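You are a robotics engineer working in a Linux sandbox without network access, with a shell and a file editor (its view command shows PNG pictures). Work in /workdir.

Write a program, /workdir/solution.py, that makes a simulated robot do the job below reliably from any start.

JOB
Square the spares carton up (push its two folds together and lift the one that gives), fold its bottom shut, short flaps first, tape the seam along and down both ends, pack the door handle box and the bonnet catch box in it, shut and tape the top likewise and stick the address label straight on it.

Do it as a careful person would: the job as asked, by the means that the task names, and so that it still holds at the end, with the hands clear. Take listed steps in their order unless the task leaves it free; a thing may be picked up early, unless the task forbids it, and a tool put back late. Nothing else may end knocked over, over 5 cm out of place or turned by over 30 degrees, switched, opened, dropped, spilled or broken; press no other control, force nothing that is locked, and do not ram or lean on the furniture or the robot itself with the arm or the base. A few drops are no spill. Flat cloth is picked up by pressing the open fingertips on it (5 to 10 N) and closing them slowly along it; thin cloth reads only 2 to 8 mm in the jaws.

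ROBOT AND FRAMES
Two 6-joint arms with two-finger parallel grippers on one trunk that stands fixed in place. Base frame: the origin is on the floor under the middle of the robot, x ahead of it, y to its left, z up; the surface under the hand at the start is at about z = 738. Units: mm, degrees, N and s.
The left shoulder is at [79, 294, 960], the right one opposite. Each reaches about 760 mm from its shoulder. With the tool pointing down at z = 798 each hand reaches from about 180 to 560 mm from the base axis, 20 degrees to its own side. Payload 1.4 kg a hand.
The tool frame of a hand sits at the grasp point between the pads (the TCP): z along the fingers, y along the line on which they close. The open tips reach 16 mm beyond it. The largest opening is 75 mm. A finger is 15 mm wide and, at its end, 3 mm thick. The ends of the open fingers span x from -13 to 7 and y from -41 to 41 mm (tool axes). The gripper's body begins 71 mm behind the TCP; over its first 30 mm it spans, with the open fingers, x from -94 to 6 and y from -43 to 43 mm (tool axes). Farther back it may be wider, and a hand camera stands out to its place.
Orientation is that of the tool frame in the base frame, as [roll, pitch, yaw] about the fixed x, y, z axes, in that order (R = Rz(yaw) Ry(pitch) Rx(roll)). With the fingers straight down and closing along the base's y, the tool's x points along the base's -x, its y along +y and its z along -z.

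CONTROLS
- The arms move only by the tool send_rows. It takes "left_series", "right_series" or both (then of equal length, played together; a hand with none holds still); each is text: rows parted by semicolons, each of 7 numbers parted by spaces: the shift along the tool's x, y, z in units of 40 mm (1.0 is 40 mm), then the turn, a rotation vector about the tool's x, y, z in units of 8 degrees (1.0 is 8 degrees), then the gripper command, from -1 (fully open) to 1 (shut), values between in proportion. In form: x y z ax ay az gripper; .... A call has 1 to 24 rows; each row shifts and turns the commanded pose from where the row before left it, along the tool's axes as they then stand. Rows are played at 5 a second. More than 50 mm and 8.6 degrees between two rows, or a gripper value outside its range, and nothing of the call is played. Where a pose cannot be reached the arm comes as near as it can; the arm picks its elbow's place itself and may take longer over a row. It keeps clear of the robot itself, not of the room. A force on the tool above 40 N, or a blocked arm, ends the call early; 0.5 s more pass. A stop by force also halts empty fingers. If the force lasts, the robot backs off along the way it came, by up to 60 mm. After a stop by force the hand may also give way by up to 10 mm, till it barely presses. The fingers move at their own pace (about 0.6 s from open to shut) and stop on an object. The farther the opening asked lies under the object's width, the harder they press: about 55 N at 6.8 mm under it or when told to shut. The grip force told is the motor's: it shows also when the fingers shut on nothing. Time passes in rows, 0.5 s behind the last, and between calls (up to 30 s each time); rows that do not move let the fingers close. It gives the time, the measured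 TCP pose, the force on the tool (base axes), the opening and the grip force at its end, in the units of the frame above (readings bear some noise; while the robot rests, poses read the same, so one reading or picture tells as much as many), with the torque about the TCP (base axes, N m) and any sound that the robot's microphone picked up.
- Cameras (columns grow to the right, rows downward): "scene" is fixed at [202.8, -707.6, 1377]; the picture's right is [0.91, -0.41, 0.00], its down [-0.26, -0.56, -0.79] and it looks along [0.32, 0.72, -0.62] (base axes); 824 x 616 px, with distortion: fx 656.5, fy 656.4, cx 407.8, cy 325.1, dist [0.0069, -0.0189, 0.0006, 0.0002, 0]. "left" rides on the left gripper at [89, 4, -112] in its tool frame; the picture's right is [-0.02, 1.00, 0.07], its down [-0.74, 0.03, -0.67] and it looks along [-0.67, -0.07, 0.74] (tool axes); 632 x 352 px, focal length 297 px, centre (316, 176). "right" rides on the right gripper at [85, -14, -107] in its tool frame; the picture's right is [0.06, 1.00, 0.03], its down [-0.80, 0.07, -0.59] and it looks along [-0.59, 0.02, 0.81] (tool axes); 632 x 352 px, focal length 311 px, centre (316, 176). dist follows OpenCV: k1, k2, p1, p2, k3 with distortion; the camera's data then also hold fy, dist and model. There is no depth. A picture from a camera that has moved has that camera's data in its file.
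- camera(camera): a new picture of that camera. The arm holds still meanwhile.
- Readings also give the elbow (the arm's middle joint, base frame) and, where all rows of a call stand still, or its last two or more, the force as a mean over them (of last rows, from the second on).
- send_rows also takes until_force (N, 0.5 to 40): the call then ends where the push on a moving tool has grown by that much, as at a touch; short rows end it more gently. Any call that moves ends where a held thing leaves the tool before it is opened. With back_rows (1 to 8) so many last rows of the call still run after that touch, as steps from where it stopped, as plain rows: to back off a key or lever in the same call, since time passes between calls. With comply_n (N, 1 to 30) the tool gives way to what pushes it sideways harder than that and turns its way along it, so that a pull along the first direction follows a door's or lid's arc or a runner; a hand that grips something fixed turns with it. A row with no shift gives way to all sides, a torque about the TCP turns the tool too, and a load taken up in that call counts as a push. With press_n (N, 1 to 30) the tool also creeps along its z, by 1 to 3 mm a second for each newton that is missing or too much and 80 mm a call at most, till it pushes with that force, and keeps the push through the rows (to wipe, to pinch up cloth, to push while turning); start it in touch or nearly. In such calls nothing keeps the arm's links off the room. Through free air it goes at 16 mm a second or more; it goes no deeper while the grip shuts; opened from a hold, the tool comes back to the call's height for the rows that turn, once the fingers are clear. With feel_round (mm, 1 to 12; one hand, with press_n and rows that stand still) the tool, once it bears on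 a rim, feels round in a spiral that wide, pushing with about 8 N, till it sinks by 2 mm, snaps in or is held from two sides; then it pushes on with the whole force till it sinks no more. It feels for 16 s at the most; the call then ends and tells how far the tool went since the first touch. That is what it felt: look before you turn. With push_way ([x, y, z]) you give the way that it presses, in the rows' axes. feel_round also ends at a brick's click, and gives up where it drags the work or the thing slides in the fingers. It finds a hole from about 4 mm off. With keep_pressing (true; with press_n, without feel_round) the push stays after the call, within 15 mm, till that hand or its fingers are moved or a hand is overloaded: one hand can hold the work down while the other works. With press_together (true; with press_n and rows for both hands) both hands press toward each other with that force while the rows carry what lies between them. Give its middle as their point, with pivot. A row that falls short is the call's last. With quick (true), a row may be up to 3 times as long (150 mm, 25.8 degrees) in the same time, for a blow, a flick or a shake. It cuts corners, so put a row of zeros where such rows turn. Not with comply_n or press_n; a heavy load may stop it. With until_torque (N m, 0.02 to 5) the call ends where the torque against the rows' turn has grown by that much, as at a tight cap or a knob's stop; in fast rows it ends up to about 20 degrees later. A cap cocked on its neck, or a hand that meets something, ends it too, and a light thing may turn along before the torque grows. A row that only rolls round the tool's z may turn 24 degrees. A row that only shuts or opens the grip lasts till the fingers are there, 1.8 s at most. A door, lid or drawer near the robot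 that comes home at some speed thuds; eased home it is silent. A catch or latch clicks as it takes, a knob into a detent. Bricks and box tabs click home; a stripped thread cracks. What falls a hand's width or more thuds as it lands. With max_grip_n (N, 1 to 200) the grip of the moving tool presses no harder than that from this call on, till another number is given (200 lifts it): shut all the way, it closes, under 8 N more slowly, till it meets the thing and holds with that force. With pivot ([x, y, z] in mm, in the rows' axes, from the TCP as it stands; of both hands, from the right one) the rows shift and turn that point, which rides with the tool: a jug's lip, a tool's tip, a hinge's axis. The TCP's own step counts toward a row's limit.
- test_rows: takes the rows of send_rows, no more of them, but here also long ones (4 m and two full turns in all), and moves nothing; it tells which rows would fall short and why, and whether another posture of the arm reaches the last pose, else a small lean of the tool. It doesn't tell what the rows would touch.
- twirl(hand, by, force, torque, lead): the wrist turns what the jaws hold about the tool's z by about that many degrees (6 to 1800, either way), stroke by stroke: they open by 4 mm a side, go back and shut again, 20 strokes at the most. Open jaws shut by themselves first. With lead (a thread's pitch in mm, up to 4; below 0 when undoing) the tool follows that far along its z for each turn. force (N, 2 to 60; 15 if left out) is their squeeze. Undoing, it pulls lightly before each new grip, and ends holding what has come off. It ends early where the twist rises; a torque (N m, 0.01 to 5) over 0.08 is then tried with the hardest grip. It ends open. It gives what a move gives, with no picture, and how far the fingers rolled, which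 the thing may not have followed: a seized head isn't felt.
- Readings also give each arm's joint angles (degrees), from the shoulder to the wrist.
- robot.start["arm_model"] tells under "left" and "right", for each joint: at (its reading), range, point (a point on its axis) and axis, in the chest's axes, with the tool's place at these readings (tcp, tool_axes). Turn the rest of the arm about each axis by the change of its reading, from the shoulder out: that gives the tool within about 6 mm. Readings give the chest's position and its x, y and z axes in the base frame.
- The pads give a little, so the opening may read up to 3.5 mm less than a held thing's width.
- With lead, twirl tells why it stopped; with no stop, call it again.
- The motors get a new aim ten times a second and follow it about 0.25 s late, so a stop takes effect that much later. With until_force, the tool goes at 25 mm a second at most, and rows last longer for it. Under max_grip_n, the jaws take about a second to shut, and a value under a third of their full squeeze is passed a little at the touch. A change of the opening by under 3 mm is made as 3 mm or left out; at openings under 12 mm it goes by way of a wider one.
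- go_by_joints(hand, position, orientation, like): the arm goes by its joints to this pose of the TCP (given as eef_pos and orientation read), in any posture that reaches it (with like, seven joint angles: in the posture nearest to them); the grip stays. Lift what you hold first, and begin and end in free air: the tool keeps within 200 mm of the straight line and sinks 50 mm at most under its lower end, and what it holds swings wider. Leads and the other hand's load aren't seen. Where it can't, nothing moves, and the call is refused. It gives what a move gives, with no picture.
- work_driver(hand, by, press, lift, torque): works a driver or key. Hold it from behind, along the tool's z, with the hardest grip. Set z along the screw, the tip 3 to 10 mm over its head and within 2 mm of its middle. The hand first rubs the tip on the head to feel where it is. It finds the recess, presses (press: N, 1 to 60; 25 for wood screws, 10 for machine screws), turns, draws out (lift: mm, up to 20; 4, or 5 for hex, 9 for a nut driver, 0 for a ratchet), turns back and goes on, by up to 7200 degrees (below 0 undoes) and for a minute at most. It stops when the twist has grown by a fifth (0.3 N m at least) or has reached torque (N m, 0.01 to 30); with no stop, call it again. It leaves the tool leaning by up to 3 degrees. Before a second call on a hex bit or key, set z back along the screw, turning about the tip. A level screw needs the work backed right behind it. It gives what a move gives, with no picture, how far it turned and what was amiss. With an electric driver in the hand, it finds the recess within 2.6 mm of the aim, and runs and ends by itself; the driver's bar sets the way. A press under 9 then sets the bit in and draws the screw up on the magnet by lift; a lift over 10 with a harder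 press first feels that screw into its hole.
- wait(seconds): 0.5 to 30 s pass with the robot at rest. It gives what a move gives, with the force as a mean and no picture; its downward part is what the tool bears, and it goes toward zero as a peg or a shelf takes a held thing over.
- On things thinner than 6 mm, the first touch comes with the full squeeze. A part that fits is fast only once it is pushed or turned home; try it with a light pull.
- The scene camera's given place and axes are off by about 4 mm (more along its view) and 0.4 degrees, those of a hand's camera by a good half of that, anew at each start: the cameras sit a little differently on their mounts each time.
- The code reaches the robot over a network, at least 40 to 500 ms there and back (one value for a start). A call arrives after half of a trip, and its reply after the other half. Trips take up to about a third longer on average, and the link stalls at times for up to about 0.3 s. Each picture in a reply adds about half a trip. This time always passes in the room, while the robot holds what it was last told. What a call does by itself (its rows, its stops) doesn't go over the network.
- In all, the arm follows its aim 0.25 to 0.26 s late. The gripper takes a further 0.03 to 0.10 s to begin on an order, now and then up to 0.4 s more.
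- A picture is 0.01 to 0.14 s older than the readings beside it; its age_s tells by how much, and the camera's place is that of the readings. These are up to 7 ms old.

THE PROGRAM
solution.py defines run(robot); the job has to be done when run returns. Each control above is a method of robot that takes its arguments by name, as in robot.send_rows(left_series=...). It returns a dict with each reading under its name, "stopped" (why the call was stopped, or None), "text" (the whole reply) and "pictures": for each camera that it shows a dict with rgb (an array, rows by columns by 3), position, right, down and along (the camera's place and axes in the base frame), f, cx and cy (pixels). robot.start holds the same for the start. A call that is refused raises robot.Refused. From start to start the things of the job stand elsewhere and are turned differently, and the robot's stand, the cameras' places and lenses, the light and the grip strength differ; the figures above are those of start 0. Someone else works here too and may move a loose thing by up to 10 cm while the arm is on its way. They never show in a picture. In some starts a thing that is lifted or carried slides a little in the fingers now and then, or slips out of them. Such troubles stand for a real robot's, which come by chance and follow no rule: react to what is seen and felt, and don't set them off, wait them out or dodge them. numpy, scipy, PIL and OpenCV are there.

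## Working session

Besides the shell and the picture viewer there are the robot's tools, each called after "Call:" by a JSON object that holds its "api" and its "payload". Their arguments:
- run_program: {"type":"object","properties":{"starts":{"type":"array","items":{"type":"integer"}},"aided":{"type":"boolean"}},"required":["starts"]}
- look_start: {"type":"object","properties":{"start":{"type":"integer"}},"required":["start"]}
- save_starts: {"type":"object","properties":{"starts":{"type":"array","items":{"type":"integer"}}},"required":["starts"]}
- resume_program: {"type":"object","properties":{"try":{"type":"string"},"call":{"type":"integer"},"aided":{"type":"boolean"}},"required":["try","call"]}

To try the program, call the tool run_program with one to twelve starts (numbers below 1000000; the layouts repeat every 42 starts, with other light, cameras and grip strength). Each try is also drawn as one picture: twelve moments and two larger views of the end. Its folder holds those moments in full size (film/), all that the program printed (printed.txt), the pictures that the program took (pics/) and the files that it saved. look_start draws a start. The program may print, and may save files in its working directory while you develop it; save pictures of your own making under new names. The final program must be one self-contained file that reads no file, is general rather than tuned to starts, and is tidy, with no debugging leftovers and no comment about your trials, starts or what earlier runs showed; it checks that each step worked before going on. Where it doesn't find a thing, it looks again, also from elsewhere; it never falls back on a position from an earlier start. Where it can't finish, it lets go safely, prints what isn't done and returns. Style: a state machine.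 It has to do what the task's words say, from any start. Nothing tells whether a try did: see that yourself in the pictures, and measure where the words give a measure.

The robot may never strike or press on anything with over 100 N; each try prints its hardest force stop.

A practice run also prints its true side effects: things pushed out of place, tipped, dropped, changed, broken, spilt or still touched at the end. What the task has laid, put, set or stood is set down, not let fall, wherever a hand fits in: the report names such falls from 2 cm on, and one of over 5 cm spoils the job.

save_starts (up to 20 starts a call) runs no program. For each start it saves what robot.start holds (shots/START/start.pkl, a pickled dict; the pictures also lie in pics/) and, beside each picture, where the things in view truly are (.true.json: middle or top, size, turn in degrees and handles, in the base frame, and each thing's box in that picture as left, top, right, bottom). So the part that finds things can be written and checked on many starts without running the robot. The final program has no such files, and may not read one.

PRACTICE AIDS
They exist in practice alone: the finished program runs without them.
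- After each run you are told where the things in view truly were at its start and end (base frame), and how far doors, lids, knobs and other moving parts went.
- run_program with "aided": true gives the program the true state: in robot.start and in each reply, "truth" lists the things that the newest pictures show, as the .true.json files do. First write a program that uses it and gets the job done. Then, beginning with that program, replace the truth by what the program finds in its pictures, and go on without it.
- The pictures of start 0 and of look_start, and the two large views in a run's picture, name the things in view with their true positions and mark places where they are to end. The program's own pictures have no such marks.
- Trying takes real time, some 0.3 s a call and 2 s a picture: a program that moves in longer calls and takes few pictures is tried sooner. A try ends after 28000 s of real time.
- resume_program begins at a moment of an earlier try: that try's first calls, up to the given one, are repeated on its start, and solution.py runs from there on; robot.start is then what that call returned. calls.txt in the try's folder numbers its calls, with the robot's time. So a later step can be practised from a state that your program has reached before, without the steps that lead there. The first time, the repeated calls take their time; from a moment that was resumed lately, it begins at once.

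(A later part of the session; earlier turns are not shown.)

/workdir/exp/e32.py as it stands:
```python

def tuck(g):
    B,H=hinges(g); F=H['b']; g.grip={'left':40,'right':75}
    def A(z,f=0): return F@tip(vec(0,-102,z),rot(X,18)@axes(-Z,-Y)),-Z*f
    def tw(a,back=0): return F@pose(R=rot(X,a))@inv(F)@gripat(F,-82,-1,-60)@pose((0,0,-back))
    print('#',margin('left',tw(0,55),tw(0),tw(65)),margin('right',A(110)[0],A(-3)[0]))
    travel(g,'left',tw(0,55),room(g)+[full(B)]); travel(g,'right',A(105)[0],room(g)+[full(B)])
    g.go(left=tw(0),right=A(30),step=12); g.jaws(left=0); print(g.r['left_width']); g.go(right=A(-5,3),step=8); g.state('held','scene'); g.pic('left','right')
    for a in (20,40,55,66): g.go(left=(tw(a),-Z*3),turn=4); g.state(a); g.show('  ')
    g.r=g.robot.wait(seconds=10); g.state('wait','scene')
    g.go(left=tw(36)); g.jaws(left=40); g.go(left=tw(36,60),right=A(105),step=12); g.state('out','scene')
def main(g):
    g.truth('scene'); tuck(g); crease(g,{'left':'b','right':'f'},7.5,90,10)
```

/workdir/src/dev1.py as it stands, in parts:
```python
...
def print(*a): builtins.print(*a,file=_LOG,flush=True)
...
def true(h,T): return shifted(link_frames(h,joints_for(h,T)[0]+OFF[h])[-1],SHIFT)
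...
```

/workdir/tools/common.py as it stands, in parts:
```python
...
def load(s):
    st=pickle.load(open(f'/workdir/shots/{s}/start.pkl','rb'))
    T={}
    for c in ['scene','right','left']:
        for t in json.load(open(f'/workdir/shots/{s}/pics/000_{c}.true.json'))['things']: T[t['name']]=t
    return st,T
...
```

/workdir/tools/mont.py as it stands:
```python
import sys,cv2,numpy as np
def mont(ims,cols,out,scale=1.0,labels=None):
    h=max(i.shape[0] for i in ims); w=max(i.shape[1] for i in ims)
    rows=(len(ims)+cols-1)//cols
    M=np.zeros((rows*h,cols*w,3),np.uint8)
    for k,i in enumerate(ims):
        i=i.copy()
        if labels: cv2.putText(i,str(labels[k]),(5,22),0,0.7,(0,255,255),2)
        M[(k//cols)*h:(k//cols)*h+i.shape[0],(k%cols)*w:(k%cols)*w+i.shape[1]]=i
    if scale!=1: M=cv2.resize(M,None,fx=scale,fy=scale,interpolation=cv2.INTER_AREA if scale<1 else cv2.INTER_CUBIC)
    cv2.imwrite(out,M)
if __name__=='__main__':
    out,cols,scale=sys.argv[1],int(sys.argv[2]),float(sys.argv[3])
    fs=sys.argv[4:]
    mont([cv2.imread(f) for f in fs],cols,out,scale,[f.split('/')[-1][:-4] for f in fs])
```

```bash
cd /workdir
cat b.sh o.sh p.sh z.sh; ls exp tools; for f in f1 f2 f3; do echo "#### $f"; cat exp/$f.py; done
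```

```text
# sh b.sh EXP START   |   sh b.sh EXP RUNNUM CLOCK  (resume)
python3 - "$@" <<'P'
import sys,pickle,glob,os
a=sys.argv; st=None; arg=a[2]
if len(a)>3:
    d=glob.glob('runs/%03d_*'%int(a[2]))[0]
    C=pickle.load(open(d+'/calls.pkl','rb'))
    st,r=min(C,key=lambda c:abs(c[1]['clock']-float(a[3])))
    L=[l.split() for l in open(d+'/calls.txt') if 'camera' not in l]
    n=min(L,key=lambda l:abs(float(l[1])-r['clock']))
    print('resume',d[5:],'call',n,r['clock'])
    r['pictures']={}; pickle.dump(r,open('/tmp/s.pkl','wb')); arg='/tmp/s.pkl'
src=open('src/kin.py').read()+open('src/dev1.py').read()+'RESTORE=%r\n'%(st,)+''.join(open('exp/%s.py'%e).read() for e in a[1].split(','))
open('solution.py','w').write(src)
os.system('python3 tools/dry.py '+arg+'; date')
P
d=$(ls -d runs/* | tail -1); grep -v "changed by as much" $d/out.txt | sed 's/ w 0.0//g; s/\.0\b//g' | tr -s ' ' | cut -c1-${1:-200}
d=$(ls -d runs/* | tail -1); python3 - $d "$@" <<'P'
exec(open('tools/common.py').read())
fs=sorted(glob.glob(sys.argv[1]+'/pics/*.png'))
fs=[f for f in fs if not os.path.basename(f).startswith('000')]
sel=eval('fs['+(sys.argv[2] if len(sys.argv)>2 else ':')+']')
ims=[cv2.imread(f) for f in sel]
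ims=[cv2.resize(i,(471,352),interpolation=cv2.INTER_AREA) if i.shape[0]>400 else i for i in ims]
mont(ims,int(sys.argv[3]) if len(sys.argv)>3 else 3,'v/a.png',float(sys.argv[4]) if len(sys.argv)>4 else 1,[os.path.basename(f)[:-4] for f in sel])
P
# sh z.sh x y z half [slice] [cols] [scale]: crops of the last run's pictures round a point
d=$(ls -d runs/* | tail -1); python3 - $d "$@" <<'P'
exec(open('tools/common.py').read())
a=sys.argv; fs=[f for f in sorted(glob.glob(a[1]+'/pics/*.png')) if not os.path.basename(f).startswith('000')]
fs=eval('fs['+(a[6] if len(a)>6 else ':')+']'); p=vec(*map(float,a[2:5])); ims=[]
for f in fs:
    P=loadpic(f); c=np.nan_to_num(proj(P,p)); r=float(a[5])*P['f']/np.linalg.norm(p-P['position']); k=200/r
    ims.append(cv2.warpAffine(P['rgb'][:,:,::-1].copy(),np.array([[k,0,200-k*c[0]],[0,k,180-k*c[1]]]),(400,360),flags=cv2.INTER_CUBIC))
mont(ims,int(a[7]) if len(a)>7 else 4,'v/a.png',float(a[8]) if len(a)>8 else 1,[os.path.basename(f)[:-4] for f in fs])
P
exp:
e1.py
e10.py
e11.py
e12.py
e13.py
e14.py
e15.py
e16.py
e17.py
e18.py
e19.py
e2.py
e20.py
e21.py
e22.py
e23.py
e24.py
e25.py
e26.py
e27.py
e28.py
e29.py
e3.py
e30.py
e31.py
e32.py
e4.py
e5.py
e6.py
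e7.py
e8.py
e9.py
f0.py
f1.py
f2.py
f3.py

tools:
ba.py
common.py
dry.py
handfit.py
mont.py
ovgun.py
#### f1

def hinges(g):
    """Standing carton: rim frame B and hinge frames (x along, y outward, z up) by wall name."""
    F,th=cframe(g); u=unit(F[:3,0]*vec(1,1,0)); n=np.cross(Z,u); th=th if n@F[:3,2]>0 else 180-th; t=u*cs(th)+n*sn(th); m=u*sn(th)-n*cs(th); c=F[:3,3]
    H={k:pose(c+p+Z*z,axes(Z,np.cross(o,Z))) for k,p,o,z in (('r',u*105,m,46.7),('l',-u*105,-m,46.7),('b',t*75,n,50.6),('f',-t*75,-n,50.6))}
    return pose(c+Z*50.6,axes(Z,u)),H
def full(B,top=77): return block(B,(-112,-80,-178),(112,80,top))
def over(H,x,side,lean=0,tilt=0):
    """Orientation over a hinge frame: camera toward side*x, hand leaning toward +x by lean, outward by tilt."""
    return H[:3,:3]@rot(X,-tilt)@rot(Y,lean)@axes(-Z,X*side)
def gripat(H,x,side,lean=0,tilt=0,up=0): return pose(apply(H,vec(x,1.7,56+up)),over(H,x,side,lean,tilt))
def pad(H,x,R,a,w,rho=55):
    sg=np.sign(R[:,1]@H[:3,1]); p=apply(H,vec(x,-rho*sn(a)+3.4*cs(a),rho*cs(a)+3.4*sn(a)))
    return pose(p-R@vec(-3,sg*w/2,16),R)
def margin(h,*T): return round(float(joints_for(h,np.array(T))[1].min()))
def take(g,h,k,x,side,lean=0,tilt=0):
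    B,H=hinges(g); g.grip[h]=45; print('# take',h,k,margin(h,gripat(H[k],x,side,lean,tilt,45),gripat(H[k],x,side,lean,tilt)))
    travel(g,h,gripat(H[k],x,side,lean,tilt,45),room(g)+[full(B)])
    g.go(**{h:gripat(H[k],x,side,lean,tilt)},step=12); g.jaws(**{h:0}); g.state('took '+k); print(g.r[h+'_width'])
def push(g,h,k,x,side,angles,lean=0,tilt=0,w=45,come=True,lean1=None):
    B,H=hinges(g); lean1=lean if lean1 is None else lean1
    P=lambda a: pad(H[k],x,over(H[k],x,side,lean+(lean1-lean)*np.clip(a/90,0,1),tilt),a,w); g.grip[h]=w
    print('# push',h,k,margin(h,shifted(P(-15),Z*30)),[margin(h,P(a)) for a in (0,45,90,120)],[round(gap_between(arm_balls(h,joints_for(h,P(a))[0],w),balls(g,HANDS[h=='left']))) for a in (0,90)])
    if come: travel(g,h,shifted(P(-15),Z*30),room(g)+[full(B)])
    else: g.jaws(**{h:w})
    g.go(**{h:P(-15)}); a0=-15
    for a in angles:
        g.path(**{h:[P(b) for b in np.linspace(a0,a,2+int(abs(a-a0)/15))[1:]]},step=8); a0=a; g.state(a); g.show('   ',[h])
        if a==max(angles) and a==angles[-2]: g.pic(h)
def twist(g,h,k,x,side,lean,angles=(20,35,50),tilt=8,last=100):
    take(g,h,k,x,side,lean,4); B,H=hinges(g); H=H[k]; G=g.aim[h]
    def tw(a): return H@pose(R=rot(X,a+4))@inv(H)@G
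    print('# twist',[margin(h,tw(a)) for a in angles])
    for a in angles: g.go(**{h:(tw(a),-Z*2)},turn=4); g.state(a); g.show('   ',[h])
    g.pic('scene')
    R=g.aim[h][:3,:3]
    for w in (15,30,45):
        g.grip[h]=w; g.go(**{h:(pad(H,x,R,a,w,41),-Z*2)})
    g.state('opened'); R1=over(H,x,side,lean,tilt)
    g.path(**{h:[(pad(H,x,blend(pose(R=R),pose(R=R1),t)[:3,:3],a+10*t,45,41),-Z*(2+3*t)) for t in (.25,.5,.75,1)]}); g.state('upright'); g.show('   ',[h])
    for b in (80,last): g.go(**{h:(pad(H,x,R1,b,45,41),-Z*6)},step=6); g.state(b); g.show('   ',[h])
    g.path(**{h:[pad(H,x,R1,80,45,41),pad(H,x,R1,50,45,41),shifted(pad(H,x,R1,0,45,41),Z*50)]},step=10); g.state('rel','scene')
#### f2

KNOWN=('carton','inside','door handle box','bonnet catch box','address label','label feeder','leaflet','blue tape gun')
G1=pose([-58,-17,2],rot(Y,-15)@TOOL_DOWN)
G=G1@pose(R=rot(Z,180))
ROLLER=vec(141,-50,0)
def gun(g,tag,B,*cams):
    if cams: g.truth(cams[0]); [g.pic(c) for c in cams[1:]]
    g.state(tag); T=g.T; R=B[:3,:3]
    print('    roller',apply(inv(B)@g.at('right')@inv(G),ROLLER).round(),'F',(g.r['right_force']@R).round(),'L',apply(inv(B)@g.at('left'),TIP).round(),(g.r['left_force']@R).round(),[(n,{k:v for k,v in T[n].items() if k not in('name','box')}) for n in T if 'flap' not in n and 'wall' not in n and n not in KNOWN])
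def work(B,x,z,phi,fx=0,fz=0,y=0):
    R=axes(-Y,X*cs(phi)-Z*sn(phi))
    return B@pose(vec(x,y,z)-R@ROLLER,R)@G,B[:3,:3]@vec(fx,0,fz)
def getgun(g):
    F=pose([487,-555,767],rot(Z,-15)); A=F@G1; g.grip['right']=60
    g.swing(right=shifted(A,Z*150)); g.go(right=shifted(A,Z*50)); g.go(right=A,step=10); g.jaws(right=0)
    g.load['right']=(4.5,tuple(float(x) for x in apply(inv(G1),vec(10,0,0))))
    F=pose([470,-530,767],rot(Z,45))
    g.path(right=[shifted(A,Z*15),shifted(F@G1,Z*15),F@G1],step=8); g.load['right']=None; g.go(right=F@G1); g.jaws(right=60)
    g.go(right=shifted(F@G1,Z*80)); A=F@G; g.swing(right=shifted(A,Z*80)); g.pic('right'); g.go(right=A,step=10); g.jaws(right=0); print(g.r['right_width'])
    g.load['right']=(4.5,tuple(float(x) for x in apply(inv(G),vec(10,0,0)))); g.point['right']=apply(inv(G),ROLLER)
    g.path(right=[shifted(A,Z*60),shifted(A,vec(-100,80,230))],step=15)
def hold(B,x,z,f=0,lean=40): return B@tip(vec(x,0,z),rot(Y,-lean)@TOOL_DOWN),-Z*f
#### f3

def stance(H,h):
    """Orientation of a shut hand at a flap, tilted outward."""
    best=max((joints_for(h,np.array([tip(apply(H,vec(0,-d,z)),over(H,0,s,l,35)) for d,z in ((-25,60),(-25,-15),(55,0))]))[1].min()-abs(l)*.6,s,l) for s in (1,-1) for l in range(-30,31,5))
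    print('# stance',h,best); return over(H,0,best[1],best[2],35)
def crease(g,K,f,last=90,rest=0):
    B,H=hinges(g); R={h:stance(H[k],h) for h,k in K.items()}; g.grip={'left':0,'right':0}
    def P(h,d,z,fh=0,fv=0): return tip(apply(H[K[h]],vec(0,-d,z)),R[h]),H[K[h]][:3,:3]@vec(0,-fh,-fv)
    for h in HANDS: travel(g,h,P(h,-35,30)[0],room(g)+[full(B)])
    for h in HANDS:
        o=HANDS[h=='left']
        g.go(**{h:P(h,-25,52),o:P(o,-25,-15)})
        for d,z,fh,fv in [(-7,52,0,0),(9,52,.8*f,.15*f),(22,50,.8*f,.4*f)]+[(57*sn(a)-7*cs(a),57*cs(a)+7*sn(a),max(0,f*cs(a)),f*sn(a)*(1.3 if a==90 else 1)) for a in (45,60,75,last)]:
            g.go(**{h:P(h,d,z,fh,fv),o:P(o,-7,-15,fh)},step=6); g.state(round(d)); g.show('  ')
        if rest: g.r=g.robot.wait(seconds=rest)
        g.path(**{h:[P(h,50,30),P(h,30,55),P(h,-30,55)],o:[P(o,-30,-15)]},step=12); g.state('rel','scene'); B,H=hinges(g)
def slide(g,E):
    B,H=hinges(g); K={'left':'l','right':'r'}; S={'left':-1,'right':1}; E=pose(list(E[:2])+[B[2,3]],rot(Z,E[2]))
    def hand(h,t,gap,f,k,e=NOF):
        D=blend(B,E,t); F=D@inv(B)@H[K[h]]
        return tip(apply(F,vec(0,6+gap,-25))+e,over(F,0,*k)),-D[:3,0]*S[h]*f
    C={h:choose(h,lambda *k:[hand(h,t,gap,0,k) for t in (0,1) for gap in (0,25)],[(1,-1),(-30,-15,15,30),(35,45)],room(g),cost=lambda s,a,b:-s*a*.1) for h in HANDS}
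    g.grip={'left':0,'right':0}
    for h in HANDS: travel(g,h,hand(h,0,25,0,C[h])[0],room(g)+[full(B)])
    g.go(**{h:hand(h,0,0,0,C[h]) for h in HANDS},step=8); g.go(**{h:hand(h,0,0,7,C[h]) for h in HANDS})
    e0={h:apply(g.at(h),TIP)-apply(g.aim[h],TIP) for h in HANDS}; e={h:NOF for h in HANDS}
    for i in range(3):
        g.go(**{h:hand(h,1,0,7,C[h],e[h]) for h in HANDS},step=8); g.show('slide'); g.state('')
        for h in HANDS: e[h]=e[h]+.7*(apply(hand(h,1,0,7,C[h])[0],TIP)-apply(g.at(h),TIP))*vec(1,1,0)
        d=(e['left']-e['right'])@E[:3,0]/2
        for h in HANDS: e[h]=e[h]+S[h]*d*E[:3,0]
    g.go(**{h:hand(h,1,0,0,C[h]) for h in HANDS}); g.go(**{h:hand(h,1,25,0,C[h]) for h in HANDS}); g.state('slid','scene')
    g.assume=pose(E[:3,3]-Z*50.6,E[:3,:3]@rot(X,90))
```

```bash
cd /workdir && for f in e8 e11 e23 e24 e28 e29 e30 e32; do echo "#### $f"; cat exp/$f.py; done
```

```text
#### e8

def square(g):
    g.grip={'left':0,'right':10}
    T=g.truth(); c=T['carton']; zt=c['foot_top_z'][0]
    F=pose(c['centre'][:2]+[zt],rot(Z,c['yaw'])); u=F[:3,0]; w=F[:3,1]
    zl=-Z+u*1.1+w*0.3; zr=-Z-u*0.8+w*0.2
    RL=axes(zl, np.cross(zl,Z)); RR=axes(zr, -np.cross(zr,Z))
    L=apply(F,vec(-122,0,8)); R=apply(F,vec(274,0,9))
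    g.go(left=tip(L+Z*40,RL),right=tip(R+Z*40,RR))
    g.path(left=[tip(L,RL),(tip(L,RL),-Z*2)],right=[tip(R,RR),(tip(R,RR),-Z*2)],step=8)
    L+=u*19; R-=u*17
    g.path(left=[(tip(L,RL),-Z*2),(tip(L,RL),-Z*3+u*8)],right=[(tip(R,RR),-Z*2),(tip(R,RR),-Z*3-u*8)],step=4); g.show('push')
    def at(a,f,fz=0):
        p=apply(F,vec(105+150*cs(a),0,6+150*sn(a))); d=unit(p-L)
        return (tip(L,RL),d*f-Z*2),(tip(p,RR),-d*f-Z*fz)
    for seq in ([(6,8),(9,16),(20,16)],[(30,11),(45,6),(60,4),(75,3),(90,3)],[(100,2,1),(110,1,2)]):
        W=[at(*x) for x in seq]
        g.path(left=[x[0] for x in W],right=[x[1] for x in W],step=8); g.show(seq[-1]); g.state('')
    g.go(right=at(112,0,3)[1])
    g.path(left=[tip(L,RL),tip(L-u*30+Z*15,RL),tip(L-u*120+Z*110,RL)],step=15); g.state('left away'); g.show('')
    for a in (125,140):
        g.go(right=at(a,0,3)[1],step=8); g.state(a); g.show('',['right'])
    g.pic('scene')
    for k in range(2):
        g.path(right=[at(a,0,3)[1] for a in (125,112,125,140)],step=10); g.state('cycle')
    g.path(right=[at(a,0,f)[1] for a,f in ((125,2),(110,1),(100,0))],step=10); g.state('back')
    g.go(right=shifted(g.aim['right'],Z*30+u*80)); g.state('free','scene')
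def trunnion(F,psi,beta,gap,side):
    """F: carton frame with x = u; pitch psi about u from straight down."""
    u=unit(F[:3,0]*vec(1,1,0)); w=np.cross(Z,u); d=-Z*cs(psi)+w*sn(psi); i=u*side
    return tip(F[:3,3]-i*(108.4+gap),axes(i*cs(beta)+d*sn(beta),i*sn(beta)-d*cs(beta)))
def flip(g,z1,lift,p0=80,p1=-10,dst=None):
    F,th=cframe(g); u=unit(F[:3,0]*vec(1,1,0))
    S={'left':1,'right':-1}
    def both(F,psi,gap,f=0): return {h:(trunnion(F,psi,35,gap,s),u*s*f) for h,s in S.items()}
    g.swing(**{h:v[0] for h,v in both(shifted(F,Z*80),p0,60).items()})
    g.go(**both(F,p0,30)); g.go(**both(F,p0,3),step=8); g.go(**both(F,p0,3,6)); g.show('press'); g.state('press','scene')
    E=pose(list(F[:2,3] if dst is None else dst)+[z1],F[:3,:3])
    W=[both(shifted(blend(F,E,t),Z*lift*l),p0+(p1-p0)*t,3,6) for t,l in ((0,.7),(.25,1),(.5,1),(.75,1),(1,.5))]
    g.path(**{h:[x[h] for x in W] for h in HANDS},step=12,turn=4); g.show('turned'); g.state('turned','scene')
    g.go(**both(E,p1,3,6),step=5); g.state('down')
    g.go(**both(E,p1,3,0)); g.go(**both(E,p1,50,0),step=12); g.state('free','scene')
def main(g):
    square(g)
    g.grip={'left':70,'right':70}
    flip(g,738+127,55,dst=(420,-150))
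#### e11

def stand(g,E,h='left',b=25,ga=35,u0=-15):
    F,th=cframe(g)
    def grip(b,bp=None,back=0):
        d=vec(0,-cs(b),sn(b)); m=vec(0,sn(b),cs(b)); bp=b if bp is None else bp
        z=-d*cs(ga)+X*sn(ga)
        return pose(vec(u0,-50.6,76.7)+48*vec(0,-cs(bp),sn(bp))-z*back,axes(z,np.cross(m,z)*sg))
    def way(): return [shifted(blend(F,E,t),Z*l)@grip(bb) for t,l,bb in ((0,0,b),(.15,25,b),(.3,42,b),(.5,48,15),(.75,38,8),(1,12,3),(1,0,0))]
    M={}
    for sg in (1,-1): M[sg]=joints_for(h,np.array(way()+[F@grip(b,8,60)]))[1].min()
    print('#',M); sg=max(M,key=M.get)
    g.grip[h]=60
    travel(g,h,F@grip(b,8,70),room(g)+[tube(F)])
    g.go(**{h:F@grip(b,8)},step=12); g.state('in')
    g.grip[h]=25; g.go(**{h:F@grip(b,18)}); g.grip[h]=0; g.go(**{h:F@grip(b)}); g.jaws(**{h:0}); g.state('grip'); print(g.r[h+'_width'])
    for T in way()[1:]:
        g.go(**{h:T},step=15,turn=5)

    g.assume=E
    g.jaws(**{h:50}); g.state('open'); g.go(**{h:E@grip(0,0,70)},step=12); g.state('free')
def main(g):
    g.truth('scene')
    g.swing(right=pose((330,-480,1000),rot(Z,-20)@TOOL_DOWN))
    stand(g,pose((370,-110,865),rot(Z,-75)@rot(X,-90)))
    g.r=g.robot.wait(seconds=5); g.state('end','scene')
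#### e23

G=pose([-58,-17,2],rot(Y,-36)@TOOL_DOWN@rot(Z,180))
def main(g):
    g.truth('scene'); B,H=hinges(g); B=shifted(B,Z*3.4); g.pic('right')
    g.load['right']=(4.5,tuple(float(x) for x in apply(inv(G),vec(10,0,0)))); g.point['right']=apply(inv(G),ROLLER)
    W=[(160,20,92),(150,-40,92),(122,-40,92),(108,-40,92,-1.5),(108,-40,92,-8),(108,-20,92,-7),(108,5,90,-6),(108,15,88,-2),(105,26,85,-1,0),(90,26,85,-1,0),(80,24,85,-1,-10),(50,24,85,-1,-12),(20,24,85,-1,-12),(40,80,85)]
    print('#',[margin('right',work(B,*w)[0]) for w in W],[round(gap_between(arm_balls('right',joints_for('right',work(B,*w)[0])[0],22),balls(g,'left'))) for w in W])
    for i,w in enumerate(W):
        g.go(right=work(B,*w),step=5 if i>1 else 15); gun(g,w,B,*{4:('scene',),8:('scene','left'),12:('scene','left'),13:('scene','left')}.get(i,()))
#### e24

G=pose([-58,-17,2],rot(Y,-36)@TOOL_DOWN@rot(Z,180)); ROLLER=vec(148,-37,0)
GUNB=np.array([(26,7,0,60),(141,-50,12,16),(141,-50,-12,18),(100,-30,-10,25),(-60,-17,0,20),(-100,-17,0,20),(-140,-17,0,20)],float)
def main(g):
    g.truth('scene'); B,H=hinges(g); B=shifted(B,Z*3.4)
    held=np.c_[apply(inv(G),GUNB[:,:3]),GUNB[:,3]]
    g.point['right']=apply(inv(G),ROLLER)
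    g.path(left=[hold(B,-70,10),hold(B,-90,50)],step=8); gun(g,'lifted',B,'left')
    g.grip['left']=0
    bs=[arm_balls('right',joints_for('right',work(B,*w)[0])[0],22,held) for w in ((-92,12,38),(-121,-55,35),(-121,-55,55),(-125,-55,75),(-150,-55,65))]
    other=np.vstack([b[0] for b in bs]),np.hstack([b[1] for b in bs])
    for x in (-10,20,50): R=search('left',[(apply(B,vec(x,15,4)),np.eye(3),room(g)+[full(B,0)])],other=other,ok=lambda O:O[:,2,2]<-.55,O=ORIENT[:4000])
    R=search('left',[(apply(B,vec(5,15,4)),np.eye(3),room(g)+[full(B,0)])],other=other,ok=lambda O:O[:,2,2]<-.55,O=ORIENT[:4000])
    def L(x,y,z,f=0,fx=0): return tip(apply(B,vec(x,y,z)),R),B[:3,:3]@vec(fx,0,-f)
    g.path(left=[shifted(hold(B,-90,50)[0],B[:3,1]*70),L(-60,100,30)])
    def gap(w,l): return round(gap_between(arm_balls('right',joints_for('right',work(B,*w)[0])[0],22,held),arm_balls('left',joints_for('left',l[0])[0],0)))
    W=[(0,12.5,75,-2,-12),(-50,12.5,55,-2,-12),(-92,12.5,38,-2,-12)]
    print('#',[margin('right',work(B,*w)[0]) for w in W],[gap(w,L(-60,100,30)) for w in W])
    for w in W: g.go(right=work(B,*w),step=6); gun(g,w,B)
    g.path(left=[L(5,60,25),L(5,20,20),L(5,15,4),L(5,15,4,22)],step=10); gun(g,'held',B,'scene')
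    W=[(-105,12.5,35,-2,-10),(-117,9,35,2,-8),(-121,-3,35,7,-2),(-121,-25,35,8,-2),(-121,-55,35,8,-2),(-121,-57,50,8,-2),(-124,-57,65,8,-2),(-129,-57,80,8,-2),(-150,-57,70),(-150,30,60)]
    print('#',[margin('right',work(B,*w)[0]) for w in W],[gap(w,L(5,15,4)) for w in W])
    for i,w in enumerate(W):
        g.go(right=work(B,*w),step=5,turn=3); gun(g,w,B,*{4:('scene',),7:('scene',),9:('scene','left','right')}.get(i,()))
#### e28

def main(g):
    g.truth('scene'); B,H=hinges(g); g.state('begin'); K={'left':'l','right':'r'}; n=B[:3,1]; S={'left':-1,'right':1}
    def hand(h,dn,z,gap,f,k):
        F=H[K[h]]; side,lean,tilt=k
        return tip(apply(F,vec(S[h]*18,6+gap,0))+n*dn+Z*(z-173.7),over(F,0,side,lean,tilt)),-B[:3,0]*S[h]*f+Z*f*.04
    W=[(10,105),(10,118),(0,128),(-10,140),(-40,142),(-70,140),(-70,128),(-40,124),(-10,112),(20,96),(30,88)]
    C={h:choose(h,lambda *k:[hand(h,*w,gap,0,k) for w in [(0,91)]+W for gap in (0,25)],[(1,-1),(-35,-25,-15,15,25,35),(35,45)],room(g)+[block(B,(-108,-200,-178),(108,200,100))],cost=lambda s,a,b:abs(abs(a)-25)*.3) for h in HANDS}
    def both(*w): return {h:hand(h,*w,C[h]) for h in HANDS}
    g.grip={'left':0,'right':0}
    for h in HANDS: travel(g,h,both(0,91,25,0)[h][0],room(g)+[full(B,5)])
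    g.go(**both(0,91,0,0),step=8); g.go(**both(0,91,0,9)); g.show('press'); g.state('press','scene')
    for i,w in enumerate(W):
        g.go(**both(*w,0,9),step=8); g.show(w); T=g.truth('scene' if i in(3,5,10) else None); print([round(heading([t['axis'][2],t['axis']@n])) for k,t in T.items() if 'wall' in k][:1])
    g.go(**both(*w,0,0)); g.go(**both(*w,30,0),step=12); g.state('free','scene')
#### e29

def shell(B): return [block(B,(-108,s*75,-104),(108,s*78.4,77)) for s in (1,-1)]+[block(B,(s*105,-78,-104),(s*108.4,78,73)) for s in (1,-1)]
def settle(g,h,T):
    g.go(**{h:T},step=12); e=T[:3,3]-g.at(h)[:3,3]; g.go(**{h:shifted(T,e)}); return e
def main(g):
    h='left'; g.go(**{k:shifted(g.aim[k],Z*110) for k in HANDS})
    g.swing(right=pose((350,-380,1020),rot(Y,-25)@TOOL_DOWN))
    for name,sg,d in (('door handle box',1,((342,94,755),-139,(121,42,33))),('bonnet catch box',-1,((358,258,756),29,(79,48,35)))):
        T=g.truth('scene'); B,H=hinges(g); t=T.get(name); c,yaw,size=(t['centre'],t['yaw'],t['size']) if t else d; print(c,yaw,size)
        def G(s): return pose((0,0,size[2]/2-7),axes(-Z,X*s))
        F=pose(c,rot(Z,yaw)); g.grip[h]=size[1]+22
        s,=choose(h,lambda s:[F@G(s),shifted(F@G(s),Z*50)],[(1,-1)],room(g)+[full(B)],g.grip[h])
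        travel(g,h,shifted(F@G(s),Z*50),room(g)+[full(B)]); g.pic(h); settle(g,h,F@G(s)); g.grip[h]=0; g.go(left=g.aim[h],max_grip_n=20); g.jaws(left=0); print('w',g.r['left_width'],g.r['left_force'])
        g.go(left=shifted(g.aim[h],Z*60),step=10); g.show('lift',[h]); g.pic(h)
        def P(x,y,z,pitch,lean): return B@pose((x,sg*y,z-97.4+size[2]-7),rot(X,sg*lean)@rot(Y,-pitch)@TOOL_DOWN)
        W=[P(-10,0,215,32,0),P(-10,0,150,22,0),P(-10,0,95,14,0),P(12,10,62,10,6),P(14,25,35,9,14),P(14,36,14,9,20)]
        print('#',[margin(h,w) for w in W])
        travel(g,h,W[0],room(g)+[full(B)],held=[(x,0,11,28) for x in (-45,0,45)])
        for w in W[1:]: g.go(left=w,step=7); g.show('in',[h]); g.state('')
        g.pic('scene',h); g.jaws(left=size[1]+10)
        for w in W[-2::-1]: g.go(left=w,step=7); g.show('out',[h])
        g.state('',h); print(g.T.get(name))
#### e30

def main(g):
    g.truth('scene'); K={'left':'l','right':'r'}
    g.go(left=g.aim['left'],max_grip_n=200)
    crease(g,K,5.5)
    B,H=hinges(g); S={'left':-1,'right':1}
    def P(h,a,f,rho=52):
        F=H[K[h]]; return tip(apply(F,vec(27*S[h],-rho*sn(a)+6*cs(a),rho*cs(a)+6*sn(a))),over(F,0,S[h],3*S[h],16)),F[:3,:3]@vec(0,-cs(min(a,130)),-sn(min(a,130)))*f
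    print('#',[[margin(h,P(h,a,0)[0]) for a in (20,90,145)] for h in HANDS],[gap_between(*[arm_balls(h,joints_for(h,P(h,a,0)[0])[0],0) for h in HANDS]).round() for a in (0,90,135)])
    def both(a,f): return {h:P(h,a,f) for h in HANDS}
    g.go(**{h:shifted(g.aim[h],Z*(B[2,3]+70-g.aim[h][2,3])) for h in HANDS})
    g.go(**both(20,0))
    for hold in (0,0,10,30):
        for a,f in ((50,0),(70,3),(90,5),(115,5),(135,5),(145,6)): g.go(**both(a,f),step=8)
        g.state('max'); g.show('  ')
        if hold: g.r=g.robot.wait(seconds=hold); g.state('held','scene')
        g.path(**{h:[P(h,a,f) for a,f in ((120,3),(90,0),(50,0))] for h in HANDS},step=10); g.state('rel')
        for t in (3,7,20): g.r=g.robot.wait(seconds=t); g.state('  +%d'%t)
    for t in (30,30): g.r=g.robot.wait(seconds=t); g.state('  +%d'%t)
#### e32

def tuck(g):
    B,H=hinges(g); F=H['b']; g.grip={'left':40,'right':75}
    def A(z,f=0): return F@tip(vec(0,-102,z),rot(X,18)@axes(-Z,-Y)),-Z*f
    def tw(a,back=0): return F@pose(R=rot(X,a))@inv(F)@gripat(F,-82,-1,-60)@pose((0,0,-back))
    print('#',margin('left',tw(0,55),tw(0),tw(65)),margin('right',A(110)[0],A(-3)[0]))
    travel(g,'left',tw(0,55),room(g)+[full(B)]); travel(g,'right',A(105)[0],room(g)+[full(B)])
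    g.go(left=tw(0),right=A(30),step=12); g.jaws(left=0); print(g.r['left_width']); g.go(right=A(-5,3),step=8); g.state('held','scene'); g.pic('left','right')
    for a in (20,40,55,66): g.go(left=(tw(a),-Z*3),turn=4); g.state(a); g.show('  ')
    g.r=g.robot.wait(seconds=10); g.state('wait','scene')
    g.go(left=tw(36)); g.jaws(left=40); g.go(left=tw(36,60),right=A(105),step=12); g.state('out','scene')
def main(g):
    g.truth('scene'); tuck(g); crease(g,{'left':'b','right':'f'},7.5,90,10)
```

```bash
cd /workdir && cat tools/common.py tools/dry.py && python3 -c "
import json
for t in json.load(open('shots/13/pics/000_scene.true.json')):
    print(t)
" | cut -c1-420; ls runs
```

```text
import sys,pickle,json,glob,os
sys.path.insert(0,'/workdir/tools')
from mont import mont
exec(open('/workdir/src/kin.py').read())
np.set_printoptions(precision=1,suppress=True,linewidth=170)
def load(s):
    st=pickle.load(open(f'/workdir/shots/{s}/start.pkl','rb'))
    T={}
    for c in ['scene','right','left']:
        for t in json.load(open(f'/workdir/shots/{s}/pics/000_{c}.true.json'))['things']: T[t['name']]=t
    return st,T
def loadpic(f):
    P=json.load(open(f[:-4]+'.json')); P={k:(np.array(v) if isinstance(v,list) else v) for k,v in P.items()}
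    P['rgb']=cv2.imread(f)[:,:,::-1].copy(); return P
def proj(P,pts):
    d=np.asarray(pts,float)-P['position']
    z=d@P['along']; z=np.where(z<1,np.nan,z); x=d@P['right']/z; y=d@P['down']/z
    if 'dist' in P:
        k1,k2,p1,p2,k3=P['dist']; r2=x*x+y*y; r2=np.where(r2>1.2,np.nan,r2); s=1+k1*r2+k2*r2*r2+k3*r2**3
        x,y=x*s+2*p1*x*y+p2*(r2+2*x*x),y*s+p1*(r2+2*y*y)+2*p2*x*y
    return np.stack([P['cx']+P['f']*x,P['cy']+P.get('fy',P['f'])*y],-1)
def ray(P,uv):
    uv=np.asarray(uv,float).reshape(-1,1,2)
    K=np.array([[P['f'],0,P['cx']],[0,P.get('fy',P['f']),P['cy']],[0,0,1]])
    n=cv2.undistortPoints(uv,K,np.array(P.get('dist',np.zeros(5)),float)).reshape(-1,2)
    return n[:,:1]*P['right']+n[:,1:]*P['down']+P['along']
def back(P,uv,z):
    d=ray(P,uv); return P['position']+d*((z-P['position'][2])/d[:,2:])
def topdown(P,z,x0=-100,x1=1100,y0=-1000,y1=700,res=4):
    xs=np.arange(x1,x0,-res); ys=np.arange(y1,y0,-res)
    G=np.stack(list(np.meshgrid(xs,ys,indexing='ij'))+[np.full((len(xs),len(ys)),z)],-1)
    uv=np.nan_to_num(proj(P,G),nan=-99).astype(np.float32)
    return cv2.remap(P['rgb'][:,:,::-1].copy(),uv[...,0],uv[...,1],cv2.INTER_CUBIC if res<1.5 else cv2.INTER_LINEAR)
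"""Kinematic dry run: python3 tools/dry.py START | path/to/last.pkl"""
exec(open('/workdir/tools/common.py').read())
import runpy,io,contextlib
class Mock:
    class Refused(Exception): pass
    def __init__(s,a):
        if a.isdigit():
            st,T=load(int(a)); st['truth']=list(T.values())
        else: st=pickle.load(open(a,'rb'))
        s.start=st; s.r=dict(st); s.n=0
        s.T={h:pose(st[h+'_eef_pos'],Rotation.from_euler('xyz',st[h+'_orientation'],degrees=True).as_matrix()) for h in HANDS}
    def rep(s):
        s.n+=1; s.r=dict(s.r); s.r['stopped']=None
        for h in HANDS:
            s.r[h+'_eef_pos']=s.T[h][:3,3].tolist(); s.r[h+'_orientation']=Rotation.from_matrix(s.T[h][:3,:3]).as_euler('xyz',degrees=True).tolist()
        return s.r
    def send_rows(s,**kw):
        for h in HANDS:
            if h+'_series' in kw:
                for row in kw[h+'_series'].split(';'):
                    v=np.array(row.split(),float); k=3 if kw.get('quick') else 1
                    assert np.linalg.norm(v[:3])*40<50*k and np.linalg.norm(v[3:6])*8<8.6*k,v
                    s.T[h]=s.T[h]@pose(v[:3]*40,from_rotvec(v[3:6]*8)); s.r[h+'_width']=(1-v[6])*37.5
        return s.rep()
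    def go_by_joints(s,hand,position,orientation,like=None):
        s.T[hand]=pose(position,Rotation.from_euler('xyz',orientation,degrees=True).as_matrix()); return s.rep()
    def wait(s,**k): return s.rep()
    def camera(s,**k): return s.rep()
m=Mock(sys.argv[1]); os.chdir('/tmp')
out=io.StringIO()
try:
    with contextlib.redirect_stdout(out): runpy.run_path('/workdir/solution.py')['run'](m)
    print("dry ok",m.n,"calls"); print("".join(l for l in open("out.txt") if l.startswith(("search","#"))))
except BaseException as e:
    import traceback; print("".join(l for l in open("out.txt") if l.startswith(("search","#")))); print([(f.name,f.lineno,f.line[:50]) for f in traceback.extract_tb(e.__traceback__)[2:5]],repr(e))
time_s
things
002_start1
005_start15
006_start39
007_start0
008_start0
009_start13
010_start13
011_start13
012_start13
013_start13
014_start13
015_start13
016_start13
017_start13
018_start13
019_start13
020_start13
021_start13
022_start13
023_start13
024_start13
025_start13
026_start13
027_start13
028_start13
029_start13
030_start13
031_start13
032_start13
033_start13
033_start55
033_start97
034_start0
034_start20
034_start9
035_start13
036_start13
037_start13
038_start13
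039_start13
040_start13
041_start13
042_start13
043_start13
044_start13
```

```bash
cd /workdir && cat tools/ba.py; cat /tmp/r.py; cat exp/e26.py
```

```text
exec(open('/workdir/tools/common.py').read())
import scipy.sparse as sp, scipy.sparse.linalg as spl
from scipy.sparse.csgraph import connected_components
def tool(r,h): return pose(r[h+'_eef_pos'],Rotation.from_euler('xyz',r[h+'_orientation'],degrees=True).as_matrix())
def cam(P):
    U,_,V=np.linalg.svd(np.column_stack([P['right'],P['down'],P['along']])); return pose(P['position'],U@V)
def fmask(P,A,w):
    m=np.full(P['rgb'].shape[:2],255,np.uint8)
    for s in (1,-1):
        pts=[(x,s*(w/2+y),z) for x,y,z in ((9,-4,22),(9,7,22),(-14,-4,20),(9,29,-52),(9,29,-66),(9,-4,-66),(-60,-4,-35),(-94,-4,-44))]
        cv2.fillConvexPoly(m,cv2.convexHull(np.nan_to_num(proj(P,apply(A,pts))).astype(np.int32)),0)
    cv2.fillConvexPoly(m,cv2.convexHull(np.nan_to_num(proj(P,apply(A,[(8,y,z) for y in(-66,66) for z in(-56,-90)]))).astype(np.int32)),0)
    return m
s=int(sys.argv[1]); d=sorted(glob.glob('runs/03[34]_start%d/'%s))[-1]
fs=sorted(glob.glob(d+'pics/*.png'))[3:]; L=pickle.load(open(d+'log.pkl','rb'))
V=[]
for f,(h,r,_) in list(zip(fs,L))+[(d+'pics/000_scene.png',('scene',None,None))]:
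    P=loadpic(f); m=fmask(P,tool(r,h),75) if r else None
    k,de=cv2.SIFT_create(contrastThreshold=.015).detectAndCompute(cv2.cvtColor(P['rgb'],cv2.COLOR_RGB2GRAY),m)
    C=cam(P); n=ray(P,[p.pt for p in k])@C[:3,:3]
    V.append(dict(h=h,r=r,P=P,C=C,n=n[:,:2]/n[:,2:],d=np.sqrt(de/de.sum(1,keepdims=True)),f=P['f']))
off=np.cumsum([0]+[len(v['n']) for v in V]); E=[]
for i in range(len(V)):
    for j in range(i):
        a,b=V[i],V[j]; D=np.sqrt(np.maximum(2-2*a['d']@b['d'].T,0)); o=D.argmin(1); p=np.partition(D,1,1)
        ok=np.nonzero((p[:,0]<.75*p[:,1])&(D.argmin(0)[o]==np.arange(len(o))))[0]
        if len(ok)<16: continue
        Em,inl=cv2.findEssentialMat(a['n'][ok],b['n'][o[ok]],np.eye(3),cv2.RANSAC,.999,1.2/330)
        ok=ok[inl.ravel()>0]
        if len(ok)>=16: E.append(np.c_[off[i]+ok,off[j]+o[ok]])
print(len(E),'pairs'); E=np.vstack(E); N=off[-1]
_,lab=connected_components(sp.coo_matrix((np.ones(len(E)),E.T),(N,N)),directed=False)
view=np.repeat(np.arange(len(V)),np.diff(off)); n=np.vstack([v['n'] for v in V]); keep=np.bincount(lab)[lab]>=3
view,n,pt=view[keep],n[keep],np.unique(lab[keep],return_inverse=True)[1]; M=pt.max()+1
C0=np.array([v['C'] for v in V]); C=C0.copy(); f=np.array([v['f'] for v in V])[view]
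def tri(C,w):
    d=np.einsum('nij,nj->ni',C[view,:3,:3],np.c_[n,np.ones(len(n))]); d/=np.linalg.norm(d,axis=1)[:,None]
    A=(np.eye(3)-d[:,:,None]*d[:,None])*w[:,None,None]; S=np.zeros((M,3,3))+np.eye(3)*1e-7; b=np.zeros((M,3))+1e-7*vec(500,0,750)
    np.add.at(S,pt,A); np.add.at(b,pt,np.einsum('nij,nj->ni',A,C[view,:3,3])); return np.linalg.solve(S,b[...,None])[...,0]
w=np.ones(len(n)); nv=len(V); pp=np.zeros(2)
for it,sc in enumerate([40,30,20,15,10,7,5,3,2,1.5,1,1,.8,.8,.8,.8]):
    Xw=tri(C,w); R=C[view,:3,:3]; dd=Xw[pt]-C[view,:3,3]; c=np.einsum('nji,nj->ni',R,dd); z=np.maximum(c[:,2],30)
    e=(c[:,:2]/z[:,None]-n)*f[:,None]; w=1/(1+(e**2).sum(1)/sc**2)**2*(c[:,2]>30)+1e-6
    Jp=np.zeros((len(n),2,3)); Jp[:,0,0]=Jp[:,1,1]=f/z; Jp[:,:,2]=-c[:,:2]*(f/z**2)[:,None]; Jx=Jp@R.transpose(0,2,1)
    Jc=np.concatenate([-Jx,np.cross(Jx,dd[:,None,:])*np.pi/180],2)
    rows=np.arange(2*len(n)).reshape(-1,2,1); sw=np.sqrt(w)[:,None,None]
    J=sp.coo_matrix(((np.concatenate([Jc,Jx,np.broadcast_to(-np.eye(2),(len(n),2,2))],2)*sw).ravel(),(np.broadcast_to(rows,(len(n),2,11)).ravel(),np.broadcast_to(np.c_[view[:,None]*6+np.arange(6),nv*6+pt[:,None]*3+np.arange(3),0*pt[:,None]+nv*6+M*3+np.arange(2)][:,None],(len(n),2,11)).ravel()))).tocsr()
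    pr=np.r_[np.tile([1/100]*3+[1/9]*3,nv)*.25,np.full(3*M,1e-6),1,1]; x0=np.r_[np.array([np.r_[a[:3,3]-b[:3,3],to_rotvec(a[:3,:3]@b[:3,:3].T)] for a,b in zip(C,C0)]).ravel(),np.zeros(3*M+2)]
    dx=spl.spsolve((J.T@J+sp.diags(pr)).tocsc(),-J.T@(e*sw[:,0]).ravel()-pr*x0)
    for i in range(nv): C[i]=pose(C[i,:3,3]+dx[6*i:6*i+3],from_rotvec(dx[6*i+3:6*i+6])@C[i,:3,:3])
    n=n+dx[-2:]/f[:,None]; pp+=dx[-2:]
good=np.bincount(view,w>.15,nv); print('pp',pp.round(2).tolist(),'median err',np.median(np.linalg.norm(e,axis=1)).round(2),'inl',(w>.15).mean().round(2),good.astype(int))
pickle.dump(dict(C=C,C0=C0,good=good,h=[v['h'] for v in V],r=[v['r'] for v in V],X=Xw[np.bincount(pt,w>.15)>=3]),open('/tmp/ba%d.pkl'%s,'wb'))
exec(open('tools/common.py').read())
def tool(r,h): return pose(r[h+'_eef_pos'],Rotation.from_euler('xyz',r[h+'_orientation'],degrees=True).as_matrix())
def d6(p): return pose(p[:3],from_rotvec(p[3:6]))
MASS=[(1,vec(0,0,130),1.4),(2,vec(120,0,50),1.0),(3,vec(40,0,-50),.45),(4,vec(0,0,-35),.4),(5,vec(0,0,-85),.6)]
def grav(h,q):
    F=link_frames(h,q); t=np.zeros(6)
    for i,c,m in MASS:
        p=apply(F[i],c)
        for j in range(i+1): t[j]+=np.cross(F[j][:3,:3]@JOINT_AXES[j],p-F[j][:3,3])@(-Z)*m*9.81/1000
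    return t
for s in (0,9,20):
    D=pickle.load(open('/tmp/ba%d.pkl'%s,'rb')); I=[i for i in range(32) if D['good'][i]>=40]
    T={i:tool(D['r'][i],D['h'][i]) for i in I}; Q={i:joints_for(D['h'][i],T[i])[0] for i in I}; Gq={i:grav(D['h'][i],Q[i]) for i in I}
    for model in (['off'],):
        def res(p):
            W=pose((400,0,900))@d6(p[:6])@pose((-400,0,-900)); out=[]; P=p[7:].reshape(2,-1,6)
            for i in I:
                h=D['h'][i]; a=dict(zip(['mount']+model,P[HANDS.index(h)])); z=np.zeros(6)
                q=Q[i]+a['off']+a.get('sag',z)*Gq[i]+a.get('play',z)*np.tanh(Gq[i]/.05)+a.get('gain',z)*(Q[i]-JOINT_ZERO)/100
                K=pose(BASE[h])@d6(a.get('base',z))@pose(-BASE[h])@link_frames(h,q)[-1]@inv(T[i])@D['C0'][i]@d6(a['mount']); C=W@D['C'][i]; C[:3,3]+=(C[:3,3]-(400,0,900))*p[6]/100
                out.append(np.r_[C[:3,3]-K[:3,3],to_rotvec(C[:3,:3]@K[:3,:3].T)*4])
            return np.r_[np.ravel(out),p*.05,(P[:,0]*[.5,.5,.3,5,5,5]).ravel()]
        o=least_squares(res,np.zeros(7+12*(1+len(model))),loss='soft_l1',f_scale=2,max_nfev=8); e=o.fun[:6*len(I)].reshape(-1,6)
        print(s,model,'rms',np.round(1.48*np.median(abs(e),0)/[1,1,1,4,4,4],2).tolist())
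        if model in (['off'],['off','sag','play']):
            for P in o.x[7:].reshape(2,-1,6): print('    ',*[np.round(x,2).tolist() for x in P])

def main(g):
    rs=np.random.RandomState(3); log=[]
    B=[block(np.eye(4),(-200,-420,800),(125,420,900)),block(np.eye(4),(0,-900,700),(900,900,840)),block(np.eye(4),(300,330,700),(1500,900,2000)),block(np.eye(4),(520,-900,700),(1500,900,2000))]
    for h in HANDS:
        o=HANDS[h=='left']; sg=1 if h=='left' else -1
        travel(g,o,pose((270,-sg*260,1000),TOOL_DOWN),B)
        P=g.robot.start['pictures'][h]; C=inv(pose(g.robot.start[h+'_eef_pos'],Rotation.from_euler('xyz',g.robot.start[h+'_orientation'],degrees=True).as_matrix()))@pose(P['position'],np.column_stack([P['right'],P['down'],P['along']]))
        n=0
        while n<16:
            q=rs.uniform([-75,-30,40,-60,-60,-100],[75,60,150,85,60,100]); T=link_frames(h,q)[-1]; K=T@C
            if abs(joints_for(h,T)[0]-q).max()>1 or K[2,2]>-.4 or K[2,3]>1250: continue
            p=K[:3,3]+K[:3,2]*(760-K[2,3])/K[2,2]
            if np.linalg.norm(p[:2]-(520,-80))>130: continue
            b=arm_balls(h,q,75)
            if gaps_to_blocks(b,B).min()<15 or gap_between(b,balls(g,o))<60: continue
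            try: travel(g,h,T,B)
            except RuntimeError: continue
            r=g.pic(h); n+=1; log.append((h,{k:v for k,v in g.r.items() if k not in('pictures','truth')},r.get('truth')))
    pickle.dump(log,open('log.pkl','wb'))
```

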